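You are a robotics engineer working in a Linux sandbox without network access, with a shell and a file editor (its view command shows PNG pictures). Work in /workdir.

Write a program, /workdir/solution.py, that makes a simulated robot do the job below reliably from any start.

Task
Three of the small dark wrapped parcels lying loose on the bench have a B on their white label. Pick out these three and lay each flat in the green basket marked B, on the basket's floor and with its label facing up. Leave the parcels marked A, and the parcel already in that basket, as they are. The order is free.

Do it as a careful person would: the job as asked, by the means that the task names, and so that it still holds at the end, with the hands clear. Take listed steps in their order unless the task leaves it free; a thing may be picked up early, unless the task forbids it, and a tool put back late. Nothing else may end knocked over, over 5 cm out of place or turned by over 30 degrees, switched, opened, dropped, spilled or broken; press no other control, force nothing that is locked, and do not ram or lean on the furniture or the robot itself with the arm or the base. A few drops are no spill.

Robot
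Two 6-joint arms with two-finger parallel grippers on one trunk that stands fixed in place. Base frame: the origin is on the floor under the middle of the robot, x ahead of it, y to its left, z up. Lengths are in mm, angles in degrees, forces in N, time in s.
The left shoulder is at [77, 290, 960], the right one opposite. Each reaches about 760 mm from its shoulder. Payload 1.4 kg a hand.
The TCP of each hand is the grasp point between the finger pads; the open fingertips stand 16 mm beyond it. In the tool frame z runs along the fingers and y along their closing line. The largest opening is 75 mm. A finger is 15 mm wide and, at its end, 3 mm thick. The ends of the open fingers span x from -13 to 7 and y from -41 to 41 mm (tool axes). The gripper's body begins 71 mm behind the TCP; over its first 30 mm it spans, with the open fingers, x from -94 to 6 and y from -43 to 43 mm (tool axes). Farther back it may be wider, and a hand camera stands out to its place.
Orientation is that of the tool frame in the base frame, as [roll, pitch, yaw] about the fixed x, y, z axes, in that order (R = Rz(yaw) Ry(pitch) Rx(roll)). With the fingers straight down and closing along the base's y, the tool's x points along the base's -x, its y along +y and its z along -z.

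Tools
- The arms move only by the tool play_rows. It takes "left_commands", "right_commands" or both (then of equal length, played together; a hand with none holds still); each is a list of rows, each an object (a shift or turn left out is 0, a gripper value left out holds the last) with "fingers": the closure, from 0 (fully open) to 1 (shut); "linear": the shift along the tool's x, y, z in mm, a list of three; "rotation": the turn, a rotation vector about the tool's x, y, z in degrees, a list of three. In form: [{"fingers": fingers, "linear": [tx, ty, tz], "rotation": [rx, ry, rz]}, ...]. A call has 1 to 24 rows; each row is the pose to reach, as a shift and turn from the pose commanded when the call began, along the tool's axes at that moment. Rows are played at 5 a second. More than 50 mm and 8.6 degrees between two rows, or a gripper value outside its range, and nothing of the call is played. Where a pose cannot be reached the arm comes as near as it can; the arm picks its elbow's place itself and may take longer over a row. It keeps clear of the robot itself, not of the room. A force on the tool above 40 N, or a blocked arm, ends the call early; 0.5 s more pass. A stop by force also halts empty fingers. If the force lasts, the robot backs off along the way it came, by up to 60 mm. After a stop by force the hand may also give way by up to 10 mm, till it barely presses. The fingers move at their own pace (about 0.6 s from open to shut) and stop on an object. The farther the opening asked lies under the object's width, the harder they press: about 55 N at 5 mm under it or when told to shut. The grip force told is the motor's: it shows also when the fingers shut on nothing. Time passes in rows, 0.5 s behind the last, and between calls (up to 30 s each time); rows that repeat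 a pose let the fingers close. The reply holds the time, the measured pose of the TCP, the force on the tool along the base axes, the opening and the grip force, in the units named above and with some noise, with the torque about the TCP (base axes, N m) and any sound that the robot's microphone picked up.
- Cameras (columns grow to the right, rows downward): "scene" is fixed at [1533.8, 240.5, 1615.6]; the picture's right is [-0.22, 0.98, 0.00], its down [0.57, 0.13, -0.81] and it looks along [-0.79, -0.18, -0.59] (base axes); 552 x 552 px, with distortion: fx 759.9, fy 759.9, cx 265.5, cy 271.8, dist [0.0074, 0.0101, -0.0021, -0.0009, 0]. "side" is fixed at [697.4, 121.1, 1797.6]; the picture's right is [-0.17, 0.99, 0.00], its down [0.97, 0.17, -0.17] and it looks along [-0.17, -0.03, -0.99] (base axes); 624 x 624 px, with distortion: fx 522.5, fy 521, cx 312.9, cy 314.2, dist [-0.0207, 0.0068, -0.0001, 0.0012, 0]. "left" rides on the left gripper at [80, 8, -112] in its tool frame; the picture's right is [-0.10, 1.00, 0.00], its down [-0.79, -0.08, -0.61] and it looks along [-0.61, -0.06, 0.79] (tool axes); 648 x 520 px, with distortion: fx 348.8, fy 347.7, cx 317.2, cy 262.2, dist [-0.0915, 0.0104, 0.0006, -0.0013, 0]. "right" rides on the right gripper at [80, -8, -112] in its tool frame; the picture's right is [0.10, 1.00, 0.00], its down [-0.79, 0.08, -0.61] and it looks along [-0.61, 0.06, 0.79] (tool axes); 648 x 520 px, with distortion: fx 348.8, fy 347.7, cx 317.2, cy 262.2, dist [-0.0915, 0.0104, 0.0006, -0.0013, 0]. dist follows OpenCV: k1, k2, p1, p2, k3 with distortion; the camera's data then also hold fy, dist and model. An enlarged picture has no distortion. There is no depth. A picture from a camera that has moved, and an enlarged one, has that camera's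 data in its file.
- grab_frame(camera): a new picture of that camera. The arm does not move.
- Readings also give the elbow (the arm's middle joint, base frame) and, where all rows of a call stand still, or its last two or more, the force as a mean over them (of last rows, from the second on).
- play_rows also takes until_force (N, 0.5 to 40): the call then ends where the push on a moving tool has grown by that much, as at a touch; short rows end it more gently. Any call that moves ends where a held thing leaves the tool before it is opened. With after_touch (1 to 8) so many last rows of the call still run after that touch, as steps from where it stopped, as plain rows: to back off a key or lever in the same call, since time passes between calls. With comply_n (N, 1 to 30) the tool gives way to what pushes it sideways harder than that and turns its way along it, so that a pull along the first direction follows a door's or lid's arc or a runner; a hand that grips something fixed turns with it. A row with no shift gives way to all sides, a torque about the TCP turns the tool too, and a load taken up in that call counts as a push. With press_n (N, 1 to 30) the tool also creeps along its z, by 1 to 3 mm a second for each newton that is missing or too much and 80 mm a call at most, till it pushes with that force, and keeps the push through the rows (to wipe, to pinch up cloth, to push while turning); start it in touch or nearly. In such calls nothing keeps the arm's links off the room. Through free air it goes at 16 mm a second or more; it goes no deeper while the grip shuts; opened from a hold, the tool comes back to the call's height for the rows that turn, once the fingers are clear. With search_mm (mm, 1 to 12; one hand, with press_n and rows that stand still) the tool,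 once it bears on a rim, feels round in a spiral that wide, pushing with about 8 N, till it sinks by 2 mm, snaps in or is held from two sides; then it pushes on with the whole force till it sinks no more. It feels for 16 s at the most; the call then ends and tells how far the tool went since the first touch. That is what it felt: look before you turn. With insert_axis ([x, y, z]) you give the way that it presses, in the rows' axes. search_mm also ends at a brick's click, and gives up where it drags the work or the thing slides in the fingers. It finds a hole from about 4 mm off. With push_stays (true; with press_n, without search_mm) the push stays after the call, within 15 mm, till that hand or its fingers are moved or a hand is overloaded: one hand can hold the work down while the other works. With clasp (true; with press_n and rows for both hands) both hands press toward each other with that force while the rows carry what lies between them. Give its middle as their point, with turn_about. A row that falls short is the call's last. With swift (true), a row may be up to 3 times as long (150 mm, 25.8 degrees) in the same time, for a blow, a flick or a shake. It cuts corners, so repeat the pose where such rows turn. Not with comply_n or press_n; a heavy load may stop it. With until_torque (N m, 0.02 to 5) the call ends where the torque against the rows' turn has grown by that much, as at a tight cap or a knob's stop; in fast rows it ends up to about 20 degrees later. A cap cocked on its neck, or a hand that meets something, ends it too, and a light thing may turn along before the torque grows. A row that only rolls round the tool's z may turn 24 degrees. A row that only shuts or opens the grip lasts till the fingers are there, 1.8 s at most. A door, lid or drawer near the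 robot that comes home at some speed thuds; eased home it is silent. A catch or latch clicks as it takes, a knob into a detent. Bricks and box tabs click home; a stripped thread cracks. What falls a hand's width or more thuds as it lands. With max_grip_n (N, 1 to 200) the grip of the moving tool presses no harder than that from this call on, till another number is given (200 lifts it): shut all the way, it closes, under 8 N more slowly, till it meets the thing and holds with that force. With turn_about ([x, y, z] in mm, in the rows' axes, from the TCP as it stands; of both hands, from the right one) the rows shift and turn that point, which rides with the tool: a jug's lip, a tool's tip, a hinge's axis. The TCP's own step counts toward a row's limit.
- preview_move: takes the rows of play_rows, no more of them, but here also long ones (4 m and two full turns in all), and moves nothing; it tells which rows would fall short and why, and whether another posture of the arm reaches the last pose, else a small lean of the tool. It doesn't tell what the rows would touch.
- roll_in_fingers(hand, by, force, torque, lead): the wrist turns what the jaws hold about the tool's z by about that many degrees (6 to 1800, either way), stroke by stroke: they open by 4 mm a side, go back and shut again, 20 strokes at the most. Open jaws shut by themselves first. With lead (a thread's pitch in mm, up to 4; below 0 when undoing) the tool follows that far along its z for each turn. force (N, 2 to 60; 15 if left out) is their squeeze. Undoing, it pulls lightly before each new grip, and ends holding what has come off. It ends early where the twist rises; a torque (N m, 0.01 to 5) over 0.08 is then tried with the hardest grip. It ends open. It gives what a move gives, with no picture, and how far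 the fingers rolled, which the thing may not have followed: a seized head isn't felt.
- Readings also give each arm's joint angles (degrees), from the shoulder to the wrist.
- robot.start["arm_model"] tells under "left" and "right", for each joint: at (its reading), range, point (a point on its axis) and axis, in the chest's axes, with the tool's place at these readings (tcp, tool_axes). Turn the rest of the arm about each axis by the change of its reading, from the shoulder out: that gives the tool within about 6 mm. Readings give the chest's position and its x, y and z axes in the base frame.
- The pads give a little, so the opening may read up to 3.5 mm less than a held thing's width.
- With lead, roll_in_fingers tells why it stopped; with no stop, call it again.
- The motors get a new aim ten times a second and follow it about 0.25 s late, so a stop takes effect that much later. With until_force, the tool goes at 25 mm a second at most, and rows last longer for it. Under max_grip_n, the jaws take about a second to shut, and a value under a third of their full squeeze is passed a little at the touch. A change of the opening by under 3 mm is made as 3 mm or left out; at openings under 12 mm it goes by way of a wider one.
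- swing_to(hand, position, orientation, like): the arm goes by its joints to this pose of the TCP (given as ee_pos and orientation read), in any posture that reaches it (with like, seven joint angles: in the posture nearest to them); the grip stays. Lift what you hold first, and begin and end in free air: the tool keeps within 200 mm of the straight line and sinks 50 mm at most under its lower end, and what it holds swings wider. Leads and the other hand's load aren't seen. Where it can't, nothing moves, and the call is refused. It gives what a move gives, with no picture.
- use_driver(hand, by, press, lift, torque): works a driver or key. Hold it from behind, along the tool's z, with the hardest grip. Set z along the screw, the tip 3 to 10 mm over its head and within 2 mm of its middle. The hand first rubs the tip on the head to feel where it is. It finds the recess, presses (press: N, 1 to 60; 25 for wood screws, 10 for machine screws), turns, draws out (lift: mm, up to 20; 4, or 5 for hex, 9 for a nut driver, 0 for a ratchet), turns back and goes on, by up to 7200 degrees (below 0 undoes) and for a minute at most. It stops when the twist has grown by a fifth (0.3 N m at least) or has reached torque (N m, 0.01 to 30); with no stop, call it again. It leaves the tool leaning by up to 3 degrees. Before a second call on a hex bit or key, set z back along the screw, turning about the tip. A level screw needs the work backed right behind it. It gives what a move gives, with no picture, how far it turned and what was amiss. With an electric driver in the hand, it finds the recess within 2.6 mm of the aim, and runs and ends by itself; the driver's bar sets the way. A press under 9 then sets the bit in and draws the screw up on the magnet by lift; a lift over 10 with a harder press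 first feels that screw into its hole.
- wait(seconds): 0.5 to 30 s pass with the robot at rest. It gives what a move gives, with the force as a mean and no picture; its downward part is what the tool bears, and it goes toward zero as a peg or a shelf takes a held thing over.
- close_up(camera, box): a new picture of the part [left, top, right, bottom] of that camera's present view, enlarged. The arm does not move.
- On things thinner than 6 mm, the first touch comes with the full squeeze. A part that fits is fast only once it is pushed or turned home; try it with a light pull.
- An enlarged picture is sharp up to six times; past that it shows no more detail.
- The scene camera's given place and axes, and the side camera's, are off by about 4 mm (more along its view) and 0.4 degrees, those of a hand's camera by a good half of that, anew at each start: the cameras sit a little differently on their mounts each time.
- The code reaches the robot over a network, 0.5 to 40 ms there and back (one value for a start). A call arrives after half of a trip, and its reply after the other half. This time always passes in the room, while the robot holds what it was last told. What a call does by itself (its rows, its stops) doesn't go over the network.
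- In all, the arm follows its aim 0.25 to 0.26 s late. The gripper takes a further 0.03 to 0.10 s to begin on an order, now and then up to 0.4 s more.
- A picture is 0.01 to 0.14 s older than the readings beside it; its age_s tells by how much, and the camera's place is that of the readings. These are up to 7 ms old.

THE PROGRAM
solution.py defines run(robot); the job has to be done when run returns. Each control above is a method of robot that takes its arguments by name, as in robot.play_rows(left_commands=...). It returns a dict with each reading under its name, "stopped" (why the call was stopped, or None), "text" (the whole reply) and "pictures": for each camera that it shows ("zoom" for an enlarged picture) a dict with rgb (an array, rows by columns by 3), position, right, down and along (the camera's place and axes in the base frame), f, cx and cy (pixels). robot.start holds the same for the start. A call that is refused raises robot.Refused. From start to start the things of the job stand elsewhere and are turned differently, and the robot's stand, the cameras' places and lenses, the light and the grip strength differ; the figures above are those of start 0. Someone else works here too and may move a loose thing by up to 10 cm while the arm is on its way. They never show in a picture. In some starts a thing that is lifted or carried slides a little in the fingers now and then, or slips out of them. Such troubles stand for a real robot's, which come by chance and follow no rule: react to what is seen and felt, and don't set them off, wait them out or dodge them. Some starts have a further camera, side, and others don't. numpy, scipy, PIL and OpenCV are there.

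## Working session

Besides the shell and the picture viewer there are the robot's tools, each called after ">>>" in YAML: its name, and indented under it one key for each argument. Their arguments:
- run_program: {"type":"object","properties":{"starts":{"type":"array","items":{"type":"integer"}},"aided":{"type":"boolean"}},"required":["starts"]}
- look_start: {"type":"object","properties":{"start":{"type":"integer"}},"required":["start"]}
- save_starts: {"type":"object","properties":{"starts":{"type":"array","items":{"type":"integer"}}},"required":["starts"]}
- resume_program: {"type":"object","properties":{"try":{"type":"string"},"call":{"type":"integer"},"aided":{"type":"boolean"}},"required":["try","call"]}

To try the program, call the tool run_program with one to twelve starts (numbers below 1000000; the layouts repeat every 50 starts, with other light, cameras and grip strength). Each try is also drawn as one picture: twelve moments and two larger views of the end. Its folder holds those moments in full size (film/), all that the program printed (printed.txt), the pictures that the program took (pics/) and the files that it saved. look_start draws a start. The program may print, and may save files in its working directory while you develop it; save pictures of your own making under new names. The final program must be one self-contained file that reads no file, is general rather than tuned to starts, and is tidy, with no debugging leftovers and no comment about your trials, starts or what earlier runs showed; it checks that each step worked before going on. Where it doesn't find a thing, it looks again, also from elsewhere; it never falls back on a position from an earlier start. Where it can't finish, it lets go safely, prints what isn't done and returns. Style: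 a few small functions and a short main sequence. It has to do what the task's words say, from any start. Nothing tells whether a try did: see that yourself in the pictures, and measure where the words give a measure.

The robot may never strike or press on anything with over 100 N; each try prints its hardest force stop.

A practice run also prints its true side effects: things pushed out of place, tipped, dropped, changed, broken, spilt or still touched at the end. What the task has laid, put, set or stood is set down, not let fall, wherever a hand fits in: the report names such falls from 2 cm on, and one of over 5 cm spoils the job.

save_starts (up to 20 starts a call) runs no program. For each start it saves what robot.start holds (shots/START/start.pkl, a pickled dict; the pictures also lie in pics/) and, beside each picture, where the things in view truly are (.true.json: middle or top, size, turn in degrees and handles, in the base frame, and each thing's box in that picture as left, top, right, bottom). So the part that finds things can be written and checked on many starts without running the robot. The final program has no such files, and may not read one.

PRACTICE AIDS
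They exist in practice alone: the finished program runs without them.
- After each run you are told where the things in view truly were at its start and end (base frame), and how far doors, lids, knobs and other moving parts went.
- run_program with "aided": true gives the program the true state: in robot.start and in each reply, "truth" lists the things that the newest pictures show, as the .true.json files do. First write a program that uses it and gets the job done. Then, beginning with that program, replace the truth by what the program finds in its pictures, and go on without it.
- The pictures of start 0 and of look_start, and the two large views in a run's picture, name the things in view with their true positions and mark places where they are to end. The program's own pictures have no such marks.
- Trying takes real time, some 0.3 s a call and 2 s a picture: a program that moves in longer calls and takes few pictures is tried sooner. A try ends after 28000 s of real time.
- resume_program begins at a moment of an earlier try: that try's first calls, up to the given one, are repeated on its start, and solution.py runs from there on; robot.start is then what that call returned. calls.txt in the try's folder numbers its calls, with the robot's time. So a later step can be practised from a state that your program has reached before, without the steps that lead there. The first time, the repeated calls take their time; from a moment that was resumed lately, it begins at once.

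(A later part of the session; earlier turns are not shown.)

```bash
cd /workdir && ls && wc -l src/* && cat src/a_geometry.py
```

```text
dev
pics
runs
shots
solution.py
src
src_v1
src_v2
src_v3
start0
view
  212 src/a_geometry.py
  309 src/b_vision.py
  222 src/c_plan.py
  488 src/d_main.py
 1231 total
"""Lay the three loose parcels marked B flat, label up, into the green basket marked B.

Lengths are in mm and angles in degrees, in the robot's base frame. A pose is a point and a
rotation matrix; the geometry takes whole arrays of poses at once.
"""
from contextlib import suppress
from dataclasses import dataclass, replace
from itertools import combinations, product

import cv2
import numpy as np
from scipy.ndimage import map_coordinates
from scipy.optimize import least_squares
from scipy.spatial.transform import Rotation

WANTED = 3                      # parcels to be put into the basket
BENCH, FLOOR, RIM = 750, 754, 847   # heights of the bench, the basket's floor and its rim
CARRY = 920                     # height of the TCP from which all it holds clears the rim
GRIP_FORCE = 22                 # N, gentle enough for a light carton
OPENING = 75                    # the fingers' widest
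RELEASE = 10                    # how much wider than a parcel they open to let it go
TIGHT = 4                       # a grip that costs more is not tried
SLIDE_PRESS = 32                # how far under a parcel's top the fingers aim to draw it, 600 mm out
SPLAY = 0.45                    # the share of that by which the soft arm then gives way outward
ROUNDS = 24                     # steps of the job, failed ones included, before it is given up
GREEN = 0.13                    # how much greener than red and blue the basket is at least
CLOSE = 2000                    # pixels that a label fills when it is seen from close by
LEANS = range(-15, 41, 5)       # of the fingers on a parcel
FLIP = (48, -65)                # their leans as they take and let go a parcel to topple it end over end
TIP = 50                        # their roll that lets a parcel fall off its side
# Where the hands look for parcels, from the basket's middle.
SIGHTS = np.array([(x, side * y, 0) for x, y in ((0, 1), (70, 1), (-90, 1), (-100, 270), (80, 270))
                   for side in (1, -1)])

# Parcel formats: length, width and height, and the label's length and width.
LOOSE_FORMATS = [((78, 44, 23), (52.5, 33.2)), ((86, 57, 33), (52, 34.3)), ((109, 50, 42), (60.8, 31.1))]
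RESIDENT_FORMAT = ((131, 71, 48), (66, 35))     # the parcel that lies in the basket already
# Level sections of the basket's outside: height, half length, half width, corner radius.
SECTIONS = np.vstack([np.linspace((750.5, 143.3, 105.1, 18), (830, 157.9, 119.5, 18), 12),
                      [(830.5, 170.5, 134.5, 32.5), (838.7, 169.1, 133.1, 31.1),
                       (843.5, 165.1, 129.1, 27.1), (845, 170, 46, 3), (850, 165, 46, 3)]])

SHOULDER = {'left': np.array([60., 300, 960]), 'right': np.array([60., -300, 960])}
UPPER_ARM, FOREARM, WRIST, SHOULDER_OFFSET = 264, 252.3, 74, 20
TCP_FROM_WRIST = np.array([44.3, 0, 166.3])
JOINT_RANGE = np.array([(-110, -25, 14, -86, -80, -114), (110, 115, 145, 86, 80, 114)])
PAD = np.array([-6., 0, 5])     # middle of the grip in the tool frame
UP = np.array([0., 0, 1])


class Setback(Exception):
    """A step did not work; the hand is safe and the bench has to be looked at again."""


# ---------------------------------------------------------------- geometry

def unit(vectors):
    return vectors / (np.linalg.norm(vectors, axis=-1, keepdims=True) + 1e-12)


def distance(a, b):
    return np.linalg.norm(a - b, axis=-1)


def inverse(R):
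    return np.swapaxes(R, -1, -2)


def apply(R, vectors):
    return (R @ np.asarray(vectors, float)[..., None])[..., 0]


def spin(axis, angle):
    """Rotation about the x, y or z axis (0, 1, 2)."""
    i, j = (axis + 1) % 3, (axis + 2) % 3
    R = np.zeros(np.shape(angle) + (3, 3))
    R[..., axis, axis] = 1
    R[..., i, i] = R[..., j, j] = np.cos(np.radians(angle))
    R[..., j, i] = np.sin(np.radians(angle))
    R[..., i, j] = -R[..., j, i]
    return R


def turn(vector):
    return Rotation.from_rotvec(vector, degrees=True).as_matrix()


def turn_vector(R):
    return Rotation.from_matrix(R).as_rotvec(degrees=True)


def bearing(vectors):
    return np.degrees(np.arctan2(vectors[..., 1], vectors[..., 0]))


def tool(yaw, lean=0, roll=0):
    """Fingers down, then leant forward along yaw and rolled to the left of it."""
    return spin(2, yaw) @ spin(0, roll) @ spin(1, 180 - lean)


def between(start, end, fraction):
    """The pose at that fraction of the straight way from one pose to another."""
    return (start[0] + fraction * (end[0] - start[0]),
            turn(fraction * turn_vector(end[1] @ inverse(start[1]))) @ start[1])


def chain(corners, step):
    """Points about a step apart along a line through the corners."""
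    corners = np.array(corners, float)
    return np.vstack([np.linspace(a, b, int(distance(a, b) / step) + 1, endpoint=False)
                      for a, b in zip(corners, corners[1:])] + [corners[-1:]])


def corner_gap(a, b):
    """Signed distance from the region a < 0 and b < 0."""
    return np.sqrt(np.maximum(a, 0) ** 2 + np.maximum(b, 0) ** 2) + np.minimum(np.maximum(a, b), 0)


def rounded_gap(points, half_length, half_width, radius):
    """Signed distance, seen from above, from a rectangle with round corners."""
    return corner_gap(np.abs(points[..., 0]) - half_length + radius,
                      np.abs(points[..., 1]) - half_width + radius) - radius


@dataclass(eq=False)
class Basket:
    p: np.ndarray               # its middle, at height 0
    R: np.ndarray

    def gap(self, points):
        """Signed distance of points from its walls."""
        local = (points - self.p) @ self.R
        inside = np.minimum(local[..., 2] - FLOOR, 85) / 6 - rounded_gap(local, 140, 103.5, 16)
        outside = rounded_gap(local, 171, 134.5, 32)
        return corner_gap(np.maximum(inside, outside), local[..., 2] - RIM)

    def holds(self, points, margin=0):
        return rounded_gap((points - self.p) @ self.R, 155, 119, 25) < margin


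@dataclass(eq=False)
class Parcel:
    p: np.ndarray               # middle of its top, with the label
    R: np.ndarray               # x along it, z out of the label
    size: tuple
    label: tuple = None
    state: str = 'loose'        # then 'released' and 'settled'; or 'tumbled', 'resident' or 'other'
    pixels: float = 0           # size of its label in the best picture so far

    def gap(self, points):
        local = (points - self.p[..., None, :]) @ self.R
        return corner_gap(rounded_gap(local, self.size[0] / 2, self.size[1] / 2, 6), local[..., 2])

    def outline(self):
        """The corners of its top, and points round and along its bottom."""
        length, width, height = self.size
        top = np.array([(1, 1, 0), (-1, 1, 0), (-1, -1, 0), (1, -1, 0), (1, 1, 0)])
        top = top * (length / 2 - 1, width / 2 - 1, 0)
        bottom = np.vstack([chain(top, 30)[1:], np.outer((-0.25, 0, 0.25), (length, 0, 0))])
        points = np.vstack([top[:4], bottom - height * UP])
        return self.p[..., None, :] + points @ inverse(self.R)

    def tilt(self):
        return np.degrees(np.arccos(min(self.R[2, 2], 1)))

    def flat(self):
        return self.tilt() < 9

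    def carried(self, p, R):
        """This parcel, given in the tool frame, when the tool is at the pose."""
        return replace(self, p=p + apply(R, self.p), R=R @ self.R)


def pose_of(side, joints):
    """The tool's pose for six joint angles; the elbow is straight at 0."""
    swing, shoulder, elbow, wrist, roll, twist = np.moveaxis(joints, -1, 0)
    arm = SHOULDER_OFFSET * np.array([1., 0, 0])
    pitch = 0
    for joint, length in ((shoulder, UPPER_ARM), (elbow, FOREARM), (wrist, WRIST)):
        pitch = pitch + joint
        arm = arm + length * spin(1, pitch)[..., 2]
    R = spin(2, swing) @ spin(1, pitch) @ spin(0, roll) @ spin(2, twist)
    return SHOULDER[side] + apply(spin(2, swing), arm) + R @ TCP_FROM_WRIST, R


def joints_of(side, p, R):
    """The joint angles for a pose; the elbow's comes out below 0 where it is out of reach."""
    wrist = p - R @ TCP_FROM_WRIST - SHOULDER[side]
    M = spin(2, -bearing(wrist)) @ R
    pitch = np.arctan2(M[..., 0, 2], M[..., 2, 2]) % (2 * np.pi)
    out = np.hypot(wrist[..., 0], wrist[..., 1]) - SHOULDER_OFFSET - WRIST * np.sin(pitch)
    up = wrist[..., 2] - WRIST * np.cos(pitch)
    cosine = (out ** 2 + up ** 2 - UPPER_ARM ** 2 - FOREARM ** 2) / (2 * UPPER_ARM * FOREARM)
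    elbow = np.arccos(np.clip(cosine, -1, 1)) - np.maximum(cosine - 1, 0)
    shoulder = np.arctan2(out, up) - np.arctan2(FOREARM * np.sin(elbow),
                                                UPPER_ARM + FOREARM * np.cos(elbow))
    return np.degrees(np.stack([np.radians(bearing(wrist)), shoulder, elbow, pitch - shoulder - elbow,
                                -np.arcsin(M[..., 1, 2]), np.arctan2(M[..., 1, 0], M[..., 1, 1])], -1))


def hand_points(opening):
    """Points on the fingers, body and camera in the tool frame, and the radius round each."""
    finger = np.vstack([chain([(-12, 3, 16), (-62, 23, -42), (-93, 27, -54), (5, 27, -54), (5, 3, 16)], 17),
                        [(5, 27, -66), (5, 0, 16), (-12, 0, 16), (5, 0, -4), (-26, 0, -4)]])
    body = chain([(-94, 14, -72), (-94, 43, -72), (6, 43, -72), (6, 14, -72)], 30)
    half = np.vstack([finger, body]) + np.multiply.outer(
        np.asarray(opening) / 2, [(0, 1, 0)] * len(finger) + [(0, 0, 0)] * len(body))
    camera = np.linspace((6, 0, -119), (86, 0, -119), 6) + 0 * half[..., :1, :]
    points = np.concatenate([half, half * (1, -1, 1), camera], -2)
    return points, np.r_[np.zeros(2 * half.shape[-2]), 9, 9, 9, 9, 11, 17]
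```

```bash
cd /workdir && cat src/b_vision.py
```

```text
# ---------------------------------------------------------------- pictures

class View:
    """A picture without its distortion, and the pose of its camera."""

    def __init__(self, picture):
        self.K = np.array([(picture['f'], 0, picture['cx']),
                           (0, picture.get('fy', picture['f']), picture['cy']), (0, 0, 1)])
        self.p = np.array(picture['position'], float)
        self.R = np.column_stack([picture['right'], picture['down'], picture['along']])
        rgb = picture['rgb']
        if 'dist' in picture:
            rgb = cv2.undistort(rgb, self.K, np.array(picture['dist'], float))
        self.grey = cv2.cvtColor(rgb, cv2.COLOR_RGB2GRAY).astype(np.float32)
        red, green, blue = cv2.split(cv2.GaussianBlur(rgb, (0, 0), 0.8).astype(np.float32))
        self.green = (green - np.maximum(red, blue)) / (green + 12)

    def project(self, points):
        seen = (points - self.p) @ self.R @ self.K.T
        return seen[..., :2] / np.maximum(seen[..., 2:], 1)

    def rays(self, pixels):
        """Directions of pixels in the camera's axes."""
        return np.insert(np.asarray(pixels, float), 2, 1, -1) @ np.linalg.inv(self.K).T

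    def cast(self, pixels, point, normal=UP):
        """Where the pixels lie on a plane that faces the camera."""
        rays = self.rays(pixels) @ self.R.T
        return self.p + rays * (((point - self.p) @ normal) / np.minimum(rays @ normal, -1e-3))[..., None]

    def hull(self, points):
        """The polygon that covers these points in the picture."""
        return cv2.convexHull(np.int32(self.project(points).round()))


def sample(image, pixels):
    return map_coordinates(image, [pixels[..., 1], pixels[..., 0]], order=1, mode='nearest')


def green_blobs(view):
    mask = cv2.morphologyEx(np.uint8(view.green > GREEN), cv2.MORPH_OPEN, np.ones((3, 3), np.uint8))
    contours, _ = cv2.findContours(mask, cv2.RETR_EXTERNAL, cv2.CHAIN_APPROX_NONE)
    return [contour[:, 0].astype(float) for contour in contours if cv2.contourArea(contour) > 400]


def green_edge(view, blobs):
    """Pixels where the blobs stand out against the bench, and the outward direction at each."""
    pixels = np.vstack([blob[::4] for blob in blobs])
    along = np.vstack([(np.roll(blob, -3, 0) - np.roll(blob, 3, 0))[::4] for blob in blobs])
    outward = unit(along[:, ::-1] * (-1, 1))
    hull = cv2.convexHull(np.float32(pixels))
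    depth = np.array([cv2.pointPolygonTest(hull, pixel, True) for pixel in pixels])
    lit = np.median(view.grey[view.green > GREEN])
    clear = ((pixels > 5).all(1) & (pixels + 6 < view.grey.shape[::-1]).all(1) & (depth < 15)
             & (sample(view.grey, pixels + 4 * outward) > 0.9 * lit)
             & (sample(view.green, pixels + 9 * outward) < 0.1))
    return pixels[clear], outward[clear]


def fit_outline(view, edge, placed, mean, cov):
    """Refine an estimate so that the basket's outline falls on the green edge.

    placed(x) gives the camera's pose and the basket for the unknowns x. Returns their new mean
    and covariance, and how many edge pixels agree with them.
    """
    def gaps(x, pixels):
        p, R, basket = placed(x)
        rays = view.rays(pixels) @ R.T
        reach = (SECTIONS[:, 0] - p[2]) / np.minimum(rays[:, 2:], -0.02)
        points = (p - basket.p + rays[:, None] * reach[..., None]) @ basket.R
        return rounded_gap(points, *SECTIONS[:, 1:].T).min(1)

    def residuals(x):
        miss = gaps(x, pixels) / mm_per_pixel / tolerance
        return np.r_[0.3 * np.sign(miss) * np.sqrt(np.log1p(miss ** 2)), whiten @ (x - mean)]

    pixels, outward = edge
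    whiten, x = np.linalg.inv(np.linalg.cholesky(cov)), mean
    for tolerance in (25, 10, 4, 1.5):
        least = distance(placed(x)[0], placed(x)[2].p + RIM * UP) / view.K[0, 0] / 2
        mm_per_pixel = np.maximum(np.abs(gaps(x, pixels + outward) - gaps(x, pixels)), least)
        fit = least_squares(residuals, x, max_nfev=25)
        x = fit.x
    agree = np.sum(np.abs(gaps(x, pixels) / mm_per_pixel) < 2)
    return x, np.linalg.inv(fit.jac.T @ fit.jac), agree


def find_basket(view, known, error):
    """The green basket nearest to the robot in a fixed camera's view, and that camera's error.

    The first picture of a camera is made to agree with a known basket; later ones keep the
    camera's error and show whether the basket has moved. Returns None on failure.
    """
    def placed(x):
        return view.p + x[3:6], turn(x[6:]) @ view.R, Basket(np.r_[x[:2], 0], spin(2, x[2]))

    def middle(blob):
        return view.cast((blob.min(0) + blob.max(0)) / 2, (BENCH + RIM) / 2 * UP)

    doubts = (40, 0.1, 0.005) if error is not None else (0.1 if known else 40, 7, 0.3)
    cov, error = np.diag(np.repeat(doubts, 3) ** 2), np.zeros(6) if error is None else error
    for blob in sorted(green_blobs(view), key=lambda blob: np.linalg.norm(middle(blob))):
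        edge = green_edge(view, [blob])
        guesses = ([(*known.p[:2], bearing(known.R[:, 0]))] if known
                   else [(*middle(blob)[:2], yaw) for yaw in (0, 60, -60)])
        if len(edge[0]) > 60 and (not known or distance(middle(blob)[:2], known.p[:2]) < 180):
            x, _, agree = max((fit_outline(view, edge, placed, np.r_[guess, error], cov)
                               for guess in guesses), key=lambda fit: fit[2])
            if agree > 0.5 * len(edge[0]):
                return placed(x)[2], x[3:]
    return None


def sharpen(grey, quad):
    """Move the sides of a bright quadrangle onto its edges; also tells how clear those are."""
    middle = quad.mean(0)
    white = np.percentile(sample(grey, np.linspace(middle, quad, 26)[5:21:3]), 65)
    lines, clear = [], []
    for a, b in zip(quad, np.roll(quad, -1, 0)):
        outward = unit((b - a)[::-1] * (1, -1))
        outward *= np.sign(outward @ (a - middle))
        across = np.linspace(-1, 1, 25) * (2.5 + 0.03 * distance(a, b))
        side = np.linspace(a, b, 26)[2:-2]
        profiles = sample(grey, side[:, None] + across[:, None] * outward)
        paper = profiles[:, :6].max(1)
        step = (profiles[:, -8:].min(1) < 0.62 * paper) & (paper > 0.6 * white)
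        if step.sum() < 5:
            return quad, 0
        drop = -np.diff(profiles)
        drop = np.maximum(drop - 0.5 * np.abs(drop.max(1, keepdims=True)), 1e-9)
        edge = side + (drop @ (across[1:] + across[:-1]) / 2 / drop.sum(1))[:, None] * outward
        dx, dy, x, y = cv2.fitLine(np.float32(edge[step]), cv2.DIST_HUBER, 0.4, 0.01, 0.01).ravel()
        lines.append(np.array([dy, -dx, dx * y - dy * x], float))
        clear.append(np.mean(step & (np.abs(edge @ lines[-1][:2] + lines[-1][2]) < across[-1] / 4)))
    corners = np.cross(np.roll(lines, 1, 0), lines)
    return corners[:, :2] / (corners[:, 2:] + 1e-12), (min(clear) + np.mean(clear)) / 2


def find_labels(view):
    """The corners of all bright quadrangles that stand on something darker."""
    smooth, found = cv2.GaussianBlur(view.grey, (0, 0), 0.6), []
    for level in np.geomspace(55, 215, 14):
        contours, _ = cv2.findContours(np.uint8(smooth > level), cv2.RETR_LIST, cv2.CHAIN_APPROX_SIMPLE)
        for contour in contours:
            hull = cv2.convexHull(contour)
            area, filled = cv2.contourArea(hull), cv2.contourArea(contour)
            if len(hull) < 4 or not 200 < area < 0.2 * smooth.size or filled < 0.65 * area:
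                continue
            quad = np.float32(cv2.approxPolyN(hull, 4).reshape(-1, 2))
            if len(quad) == 4 and area > 0.88 * cv2.contourArea(quad):
                quad, clear = sharpen(view.grey, quad.astype(float))
                quad, clear = sharpen(view.grey, quad) if clear > 0.3 else (quad, 0)
                if clear > 0.55:
                    found.append((clear, quad))
    labels = []
    for _, quad in sorted(found, key=lambda entry: -entry[0]):
        if all(cv2.pointPolygonTest(np.float32(other), quad.mean(0), False) < 0 for other in labels):
            labels.append(quad)
    return labels


def lay_out(view, quad, point, normal=UP):
    """A label's corners, counterclockwise from the start of a long side, in pixels and on a plane."""
    corners = view.cast(quad, point, normal)
    sides = np.roll(corners, -1, 0) - corners
    order = np.arange(4) if np.cross(sides[0], sides[1]) @ normal > 0 else np.array([1, 0, 3, 2])
    if distance(sides[0], sides[2]) < distance(sides[1], sides[3]):
        order = np.roll(order, 1)
    return quad[order], corners[order]


def letter_templates(strokes, widths):
    """A letter's pen strokes, drawn in many sizes, widths and turns."""
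    templates = []
    for size, width, quarter, slant in product((15, 18, 21, 24), widths, range(4), (-8, 0, 8)):
        shape = spin(2, 90 * quarter + slant)[:2, :2] * (size * width, size) * 4
        lines = [np.int32((np.array(stroke) / 10 - 0.5) @ shape.T + 72) for stroke in strokes]
        drawn = cv2.polylines(np.zeros((144, 144), np.float32), lines, False, 1, 3)
        templates.append(cv2.GaussianBlur(drawn, (0, 0), 4)[2::4, 2::4].copy())
    return templates


LETTERS = {'A': letter_templates([[(0, 10), (5, 0), (10, 10)], [(1, 6), (9, 6)]], (0.6, 0.75, 0.9)),
           'B': letter_templates([[(1, 0), (1, 10)],
                                  [(0, 0), (6, 0), (8.5, 1.5), (7.5, 3.5), (3.5, 4.7), (8.5, 5.8),
                                   (10, 7.8), (7, 9.7), (0, 10)]], (0.45, 0.57, 0.7))}


def read_letter(view, quad):
    """'A' or 'B' for a label's corners as lay_out orders them, or None."""
    upright = np.float32([(-2, 70), (108, 70), (108, -2), (-2, -2)])
    warp = cv2.getPerspectiveTransform(np.float32(quad), upright)
    patch = cv2.warpPerspective(view.grey, warp, (106, 68))
    paper = cv2.morphologyEx(patch, cv2.MORPH_CLOSE, np.ones((11, 11), np.uint8))
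    ink = cv2.resize(1 - patch / (paper + 1), None, fx=0.5, fy=0.5, interpolation=cv2.INTER_AREA)
    ink = cv2.GaussianBlur(np.pad(np.maximum(ink - np.median(ink), 0), 8), (0, 0), 0.8)
    match = {letter: max(cv2.matchTemplate(ink, each, cv2.TM_CCOEFF_NORMED).max() for each in templates)
             for letter, templates in LETTERS.items()}
    best = max(match, key=match.get)
    return best if match[best] > max(0.72, min(match.values()) + 0.05) else None


def fit_label(view, quad, size, label, point, normal=UP, height_doubt=4, tilt_doubt=6):
    """The parcel whose label has these corners and lies about in the given plane, and the misfit."""
    def parcel(x):
        return Parcel(corners.mean(0) + R @ x[:3], R @ turn(x[3:]), size, label)

    def residuals(x):
        found = parcel(x)
        miss = view.project(found.p + model @ found.R.T) - quad
        return np.r_[miss.ravel() / 0.6, x[2] / height_doubt, x[3:5] / tilt_doubt]

    quad, corners = lay_out(view, quad, point, normal)
    along = unit(corners[1] + corners[2] - corners[0] - corners[3])
    R = np.column_stack([along, np.cross(normal, along), normal])
    model = np.array([(-1, -1, 0), (1, -1, 0), (1, 1, 0), (-1, 1, 0)]) * (*label, 0) / 2
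    fit = least_squares(residuals, np.zeros(6), max_nfev=30)
    return parcel(fit.x), np.sqrt(2 * fit.cost)


def rings(parcel, size, margins):
    """Points along rectangles on a parcel's top, each by a margin wider all round than the size."""
    square = chain([(-1, -1, 0), (1, -1, 0), (1, 1, 0), (-1, 1, 0), (-1, -1, 0)], 0.22)[:-1]
    points = np.array([square * (size[0] / 2 + margin, size[1] / 2 + margin, 0) for margin in margins])
    return parcel.p[:, None, None] + points @ inverse(parcel.R)[:, None]


def locate(view, expected, leeway):
    """A known parcel as its label's edges show it, or None.

    The leeway is how far it may be from the expected pose, along and about its own axes.
    """
    def parcel(x):
        return replace(expected, p=expected.p + x[..., :3] @ expected.R.T, R=expected.R @ turn(x[..., 3:]))

    def contrast(x):
        points = rings(parcel(x), expected.label, (-0.7, -2, -4, 0.7, 2, 4))
        bright = sample(brightness, view.project(points))
        return np.tanh((bright[:, :3] - bright[:, 3:]) / 0.6).mean((1, 2))

    brightness, leeway = np.log(cv2.GaussianBlur(view.grey, (0, 0), 0.7) + 5), np.array(leeway, float)
    x = minimise(lambda x: 0.03 * np.sum((x / leeway) ** 2, 1) - contrast(x), -leeway, leeway, (5, 5))
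    grazing = unit(view.p - expected.p) @ expected.R[:, 2] < 0.33
    return None if grazing or contrast(x[None])[0] < 0.45 else parcel(x)


def find_body(view, lost, things):
    """The parcel as it lies near where it was lost with no label on top, by its dark outline; or None."""
    def parcel(x, height):
        middle = lost.p * (1, 1, 0) + x * (1, 1, 0) + (BENCH + height) * UP
        return replace(lost, p=middle, R=spin(2, x[..., 2]), state='tumbled')

    def match(x, size):
        top, around = np.split(rings(parcel(x, size[2] - 3), size, (-4, -8, -12, 0, 4, 9)), 2, 1)
        down = (size[2] - 8) * UP * (np.sum((around - top) * (view.p - around), -1, keepdims=True) > 0)
        top, side, around = sample(dark, view.project(np.array([top, top - down, around - down])))
        sides = ((top + side) / 2 - around).mean(1).reshape(len(x), 4, -1).mean(2)
        middle = parcel(x, 0).p
        amid_others = np.any([thing.gap(middle) < 70 for thing in things if thing.state == 'other'], 0)
        return (sides.mean(1) + sides.min(1)) / 2 - (amid_others | (unit(view.p - middle)[:, 2] < 0.6))

    dark = np.float32(view.grey < np.where(view.green > GREEN, 0.22, 0.5) * np.percentile(view.grey, 80))
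    for thing in things:
        if (thing.p - view.p) @ view.R[:, 2] > 100:
            cv2.fillConvexPoly(dark, view.hull(thing.outline()), 0)
    dark, reach = cv2.GaussianBlur(dark, (0, 0), 1.5), np.array([130, 130, 90])
    fits = [(minimise(lambda x: -match(x, size), -reach, reach, (20, 20, 45)), size)
            for size in (lost.size, np.take(lost.size, (0, 2, 1)))]
    x, size = max(fits, key=lambda fit: match(fit[0][None], fit[1]))
    return parcel(x, lost.size[2]) if match(x[None], size) > 0.6 else None


def wrapper(view, quad, shade):
    """1 where the picture is darker than that share of the label's white, 0 where green, else -1."""
    white = np.median(sample(view.grey, np.linspace(quad, quad.mean(0), 5)[1:3]))
    return np.where(view.green > GREEN, 0., np.where(view.grey < shade * white, 1, -1))


def identify(view, quad, formats, support):
    """The parcel with this label, in the format that best fits the label and the dark shape round it.

    Returns None if the label does not face up.
    """
    def score(parcel, misfit):
        mask = np.zeros(dark.shape, np.uint8)
        body = replace(parcel, size=np.subtract(parcel.size, (3, 3, 2))).outline()
        cv2.fillConvexPoly(mask, view.hull(body), 1)
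        cv2.fillConvexPoly(mask, np.int32(quad.round()), 0)
        mm_per_pixel = (parcel.p - view.p) @ view.R[:, 2] / view.K[0, 0]
        return dark[mask > 0].sum() * mm_per_pixel ** 2 - 120 * misfit

    dark = wrapper(view, quad, 0.36)
    fits = [fit_label(view, quad, size, label, (support + size[2] - 1) * UP) for size, label in formats]
    parcel, misfit = max(fits, key=lambda fit: score(*fit))
    return parcel if misfit < 12 and parcel.tilt() < 45 else None


def labels_on_wrappers(view):
    """Each label of a likely size that has something dark round it, and its corners in the room."""
    for quad in find_labels(view):
        quad, corners = lay_out(view, quad, (BENCH + 35) * UP)
        sides = distance(corners, np.roll(corners, 1, 0))
        if sides.min() > 20 and sides.max() < 95:
            wider = corners + 4 * unit(corners - corners.mean(0))
            ring = view.project(chain([*wider, wider[0]], 5))
            if np.mean(sample(wrapper(view, quad, 0.45), ring) > 0) > 0.45:
                yield quad, corners
```

```bash
cd /workdir && cat src/c_plan.py
```

```text
# ---------------------------------------------------------------- planning

def risk(margin):
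    """What it costs to leave only that margin, in mm or degrees."""
    return 10 * np.exp(-np.maximum(margin, 0) / 3) - 4 * np.minimum(margin, 0)


def within_reach(arm, p, R, most=28):
    """The pose, tilted away from the shoulder just as far as the arm needs to reach it."""
    radial = spin(2, bearing(p - SHOULDER[arm.side]))
    tilts = np.arange(0, most + 1, 4).reshape((-1,) + (1,) * (p.ndim - 1))
    options = radial @ spin(1, -tilts) @ inverse(radial) @ R
    best = np.argmax(np.minimum(arm.slack(p, options), 12) - tilts / 20, 0)
    return p, np.take_along_axis(options, np.asarray(best)[None, ..., None, None], 0)[0]


def above(arm, p, R):
    """The pose at carrying height from which the fingers come down edgewise to this one."""
    way = UP - R[..., 2:, 1] * R[..., :, 1]
    return within_reach(arm, p + way * (CARRY - p[..., 2:]) / way[..., 2:], R)


def over(arm, pose, height):
    """The pose at that height on the way down to a pose."""
    top = above(arm, *pose)
    return between(pose, top, min(height / (top[0][2] - pose[0][2]), 1))


def swept(arm, pose, opening, load=None):
    """Points of the hand and its load on the way down to the poses, lowest first, their radii,
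    and the least room that the joints have on that way."""
    points, radii = hand_points(opening)
    if load is not None:
        points = np.concatenate([np.broadcast_to(points, load.shape[:-2] + points.shape), load], -2)
        radii = np.r_[radii, np.zeros(load.shape[-2])]
    top = above(arm, *pose)
    way = [between(pose, top, fraction) for fraction in (0, 0.12, 0.26, 0.44, 0.65)]
    return (np.stack([p[:, None] + points @ inverse(R) for p, R in way]), radii,
            np.minimum(arm.slack(*pose), arm.slack(*top)))


def descent_cost(sweep, basket, things):
    """The risk of touching anything, or of running out of reach, on such a way."""
    points, radii, slack = sweep
    gaps = [basket.gap(points)] + [thing.gap(points[:3]) for thing in things]
    return risk(np.min([(gap - radii).min((0, 2)) for gap in gaps], 0)) + risk(slack)


def improve(cost, x, low, high, rounds, share=1):
    """Random local search from each of the guesses x; returns them and their costs, best first.

    Each try changes that share of the unknowns.
    """
    rng = np.random.default_rng(0)
    costs = cost(x)
    for _ in range(rounds):
        spread = 0.15 * 0.04 ** rng.random((len(x), 1)) * (high - low) * (rng.random(x.shape) < share)
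        trial = np.clip(x + spread * rng.normal(size=x.shape), low, high)
        trial_costs = cost(trial)
        x, costs = np.where((trial_costs < costs)[:, None], trial, x), np.minimum(costs, trial_costs)
    return x[np.argsort(costs)], np.sort(costs)


def good_guesses(cost, low, high, cell):
    """Good points of a box, drawn from different cells of its first axes, and their costs."""
    x = np.random.default_rng(0).uniform(low, high, (5000, len(low)))
    x = x[np.argsort(cost(x))]
    firsts = np.unique(x[:, :len(cell)] // cell, axis=0, return_index=True)[1]
    x = x[np.sort(firsts)[:160]]
    stray = np.r_[np.divide(cell, 2), (high - low)[len(cell):]]
    return improve(cost, x, np.maximum(low, x - stray), np.minimum(high, x + stray), 25)


def minimise(cost, low, high, cell):
    """The best point that such a search finds in a box."""
    return improve(cost, good_guesses(cost, low, high, cell)[0][:40], low, high, 100, 0.6)[0][0]


@dataclass
class Grasp:
    cost: float
    pose: tuple
    opening: float
    lean: float
    pads: np.ndarray            # where the pads take hold, from the middle of the parcel's top


def plain_grasp(parcel):
    """The grip to reckon with for a parcel that first has to be drawn to a free place."""
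    return Grasp(0, None, OPENING, 20, (13 - 0.7 * parcel.size[2]) * UP)


def plan_grasps(arm, parcel, basket, things, leans=LEANS, short=0):
    """For each lean, the best grip across the parcel's width, about so far short of its middle."""
    length, width, height = parcel.size
    lean, flip, roll, skew, offset, room = np.array(list(product(
        leans, (0, 180), range(-15, 16, 5), (-8, 0, 8), (-10, 0, 10), (6, 9, 13))), float).T
    opening = np.minimum(width + 2 * room, OPENING)
    too_low = np.maximum(3 - 0.3 * height + (opening / 2 + 3) * np.abs(np.sin(np.radians(roll))), 0)
    pads = np.c_[offset - short, 0 * offset, 13 - 0.7 * height + too_low]
    frame = parcel.R @ spin(2, flip)
    R = frame @ tool(skew, lean, roll)
    p = parcel.p + apply(frame, pads) - R @ PAD
    cost = (((lean - 10) / 45) ** 2 + np.maximum(lean - 25, 0) / 10 + (roll / 16) ** 2 + (skew / 14) ** 2
            + (offset / 18) ** 2 + (too_low / 4) ** 2 + (OPENING - opening) / 80)
    near = arm.slack(p, R) > 0
    cost[~near] = 99
    if near.any():
        cost[near] += descent_cost(swept(arm, (p[near], R[near]), opening[near]), basket, [parcel, *things])
    best = [np.argmin(np.where(lean == each, cost, np.inf)) for each in leans]
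    return [Grasp(cost[i], (p[i], R[i]), opening[i], lean[i], pads[i]) for i in best]


def in_hand(parcel, lean, pads):
    """The parcel in the tool frame, once the fingers have shut on it."""
    R = inverse(tool(0, lean))
    return replace(parcel, p=PAD - apply(R, pads), R=R)


def set_down(held, basket, slot):
    """For a slot (x, y in the basket; the tool's yaw, lean and roll): the tool's pose as the held
    parcel touches the floor, the parcel once it lies flat, and how far it sinks when let go."""
    R = tool(slot[..., 2], slot[..., 3], slot[..., 4])
    parcel = held.carried(np.zeros(3), R)
    bottom = parcel.p - held.size[2] * parcel.R[..., 2]
    sink = bottom[..., 2] - parcel.outline()[..., 2].min(-1)
    spot = basket.p + slot[..., :2] @ basket.R[:, :2].T + FLOOR * UP
    flat = replace(held, p=spot + held.size[2] * UP, R=spin(2, bearing(parcel.R[..., 0])), state='released')
    return (spot + sink[..., None] * UP - bottom, R), flat, sink


def plan_layout(jobs, basket, things):
    """The grasp and slot for the first of the jobs (arm, parcel, grasps), such that the parcels of
    the others fit into the basket after it."""
    def evaluate(job, x, earlier=()):
        arm, parcel, grasps = job
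        pick = np.minimum(x[:, 5] * len(grasps), len(grasps) - 1).astype(int)
        grasp_cost, lean, pads = (np.array([getattr(grasp, name) for grasp in grasps])[pick]
                                  for name in ('cost', 'lean', 'pads'))
        held = in_hand(parcel, lean, pads)
        pose, flat, sink = set_down(held, basket, x)
        sweep = swept(arm, pose, parcel.size[1] + RELEASE, held.outline())
        cost = grasp_cost + (sink / 9) ** 2 + descent_cost(sweep, basket, [*things, *earlier])
        return cost, flat, sweep[0][0], pick

    def joint_cost(x):
        total, earlier = 0, []
        for job, slot in zip(jobs, np.split(x, len(jobs), 1)):
            cost, flat, _, _ = evaluate(job, slot, earlier)
            total, earlier = total + cost, earlier + [flat]
        return total

    low, high = np.array([(-115, -80, -130, -15, -20, 0), (115, 80, 130, 50, 20, 1)])
    options = [good_guesses(lambda x: evaluate(job, x)[0], low, high, (25, 25, 45))[0] for job in jobs]
    costs, flats, points, _ = zip(*map(evaluate, jobs, options))
    index = np.ix_(*(range(len(option)) for option in options))
    total = sum(cost[i] for cost, i in zip(costs, index))
    for a, b in combinations(range(len(jobs)), 2):
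        total = total + risk(flats[a].gap(points[b][:, None]).min(-1) + 4)[index[b], index[a]]
    best = np.unravel_index(np.argsort(total, None)[:600:6], total.shape)
    x = np.hstack([option[i] for option, i in zip(options, best)])
    low, high = np.tile([low, high], len(jobs))
    for count in (100, 30):
        x, total = improve(joint_cost, x[:count], low, high, 80, 0.25)
    return jobs[0][2][evaluate(jobs[0], x[:1])[3][0]], x[0, :5], total[0]


def plan_lift(arm, start, held, basket, things):
    """Where to raise a load to: away from the bench's front edge, as far as there is room."""
    hand, radii = hand_points(arm.width())
    points, radii = np.vstack([hand, held.outline()]), np.r_[radii, 0 * held.outline()[:, 0]]
    p, R = above(arm, *start)
    for inward, aside in product(np.arange(basket.p[0] - 80 - p[0], 0, -20), (0, 25, 50, 75)):
        goal = p + (inward, aside * arm.outward, 0), R
        way, axes = between(start, goal, np.linspace(0.2, 1, 7)[:, None])
        passed = way[:, None] + points @ inverse(axes)
        if min(arm.slack(*goal), *((thing.gap(passed) - radii).min() for thing in [basket, *things])) > 10:
            return goal
    return p, R


def plan_spot(arm, held, attitude, basket, things):
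    """A slot on the free bench beside the basket, for a tool with the given lean and roll."""
    def slots(x):
        return np.c_[x, np.tile(attitude, (len(x), 1))]

    def cost(x):
        pose, flat, _ = set_down(held, basket, slots(x))
        room = np.min([thing.gap(flat.outline()).min(1) for thing in [basket, *things]], 0)
        return (descent_cost(swept(arm, pose, OPENING, held.outline()), basket, things) + risk(room / 5)
                + (x[:, 0] / 100) ** 2)

    low, high = np.sort(np.array([(-120, 220, -30), (0, 310, 130)]) * (1, arm.outward, arm.outward), 0)
    return slots(minimise(cost, low, high, (30, 30, 45))[None])[0]


def plan_slide(arm, parcel, basket, things):
    """The pose of shut fingers on a parcel's top, and the shift to where it can be gripped."""
    def poses(x):
        shift, R = np.c_[x[:, :2], 0 * x[:, 0]], tool(*x[:, 2:].T)
        return shift, parcel.p - 0.3 * parcel.size[2] * unit(shift) - R @ (5, 0, 16), R

    def cost(x):
        shift, p, R = poses(x)
        total = np.linalg.norm(shift, axis=1) / 100 + (x[:, 3] / 50) ** 2 + (x[:, 4] / 40) ** 2
        for fraction in (0, 0.5, 1):
            total += descent_cost(swept(arm, (p + fraction * shift, R), 0), basket, things)
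        for fraction in (0.35, 0.7, 1):
            moved = parcel.outline() + fraction * shift[:, None]
            gap = np.min([thing.gap(moved).min(1) for thing in [basket, *things]], 0)
            total += risk(gap / 2) / 2
        goal = parcel.p + shift
        too_far = distance(goal[:, :2], SHOULDER[arm.side][:2]) - 500
        too_near = basket.p[0] - 120 - goal[:, 0]       # the bench is only known to reach so far
        return (total + np.maximum(50 - gap, 0) / 5 + np.maximum(too_far, 0) / 30
                + np.maximum(too_near, 0) / 5 * (shift[:, 0] < 0))

    low, high = np.array([(-160, -160, -130, 5, -35), (160, 160, 130, 55, 35)])
    shift, p, R = poses(minimise(cost, low, high, (40, 40, 45))[None])
    return (p[0], R[0]), shift[0]
```

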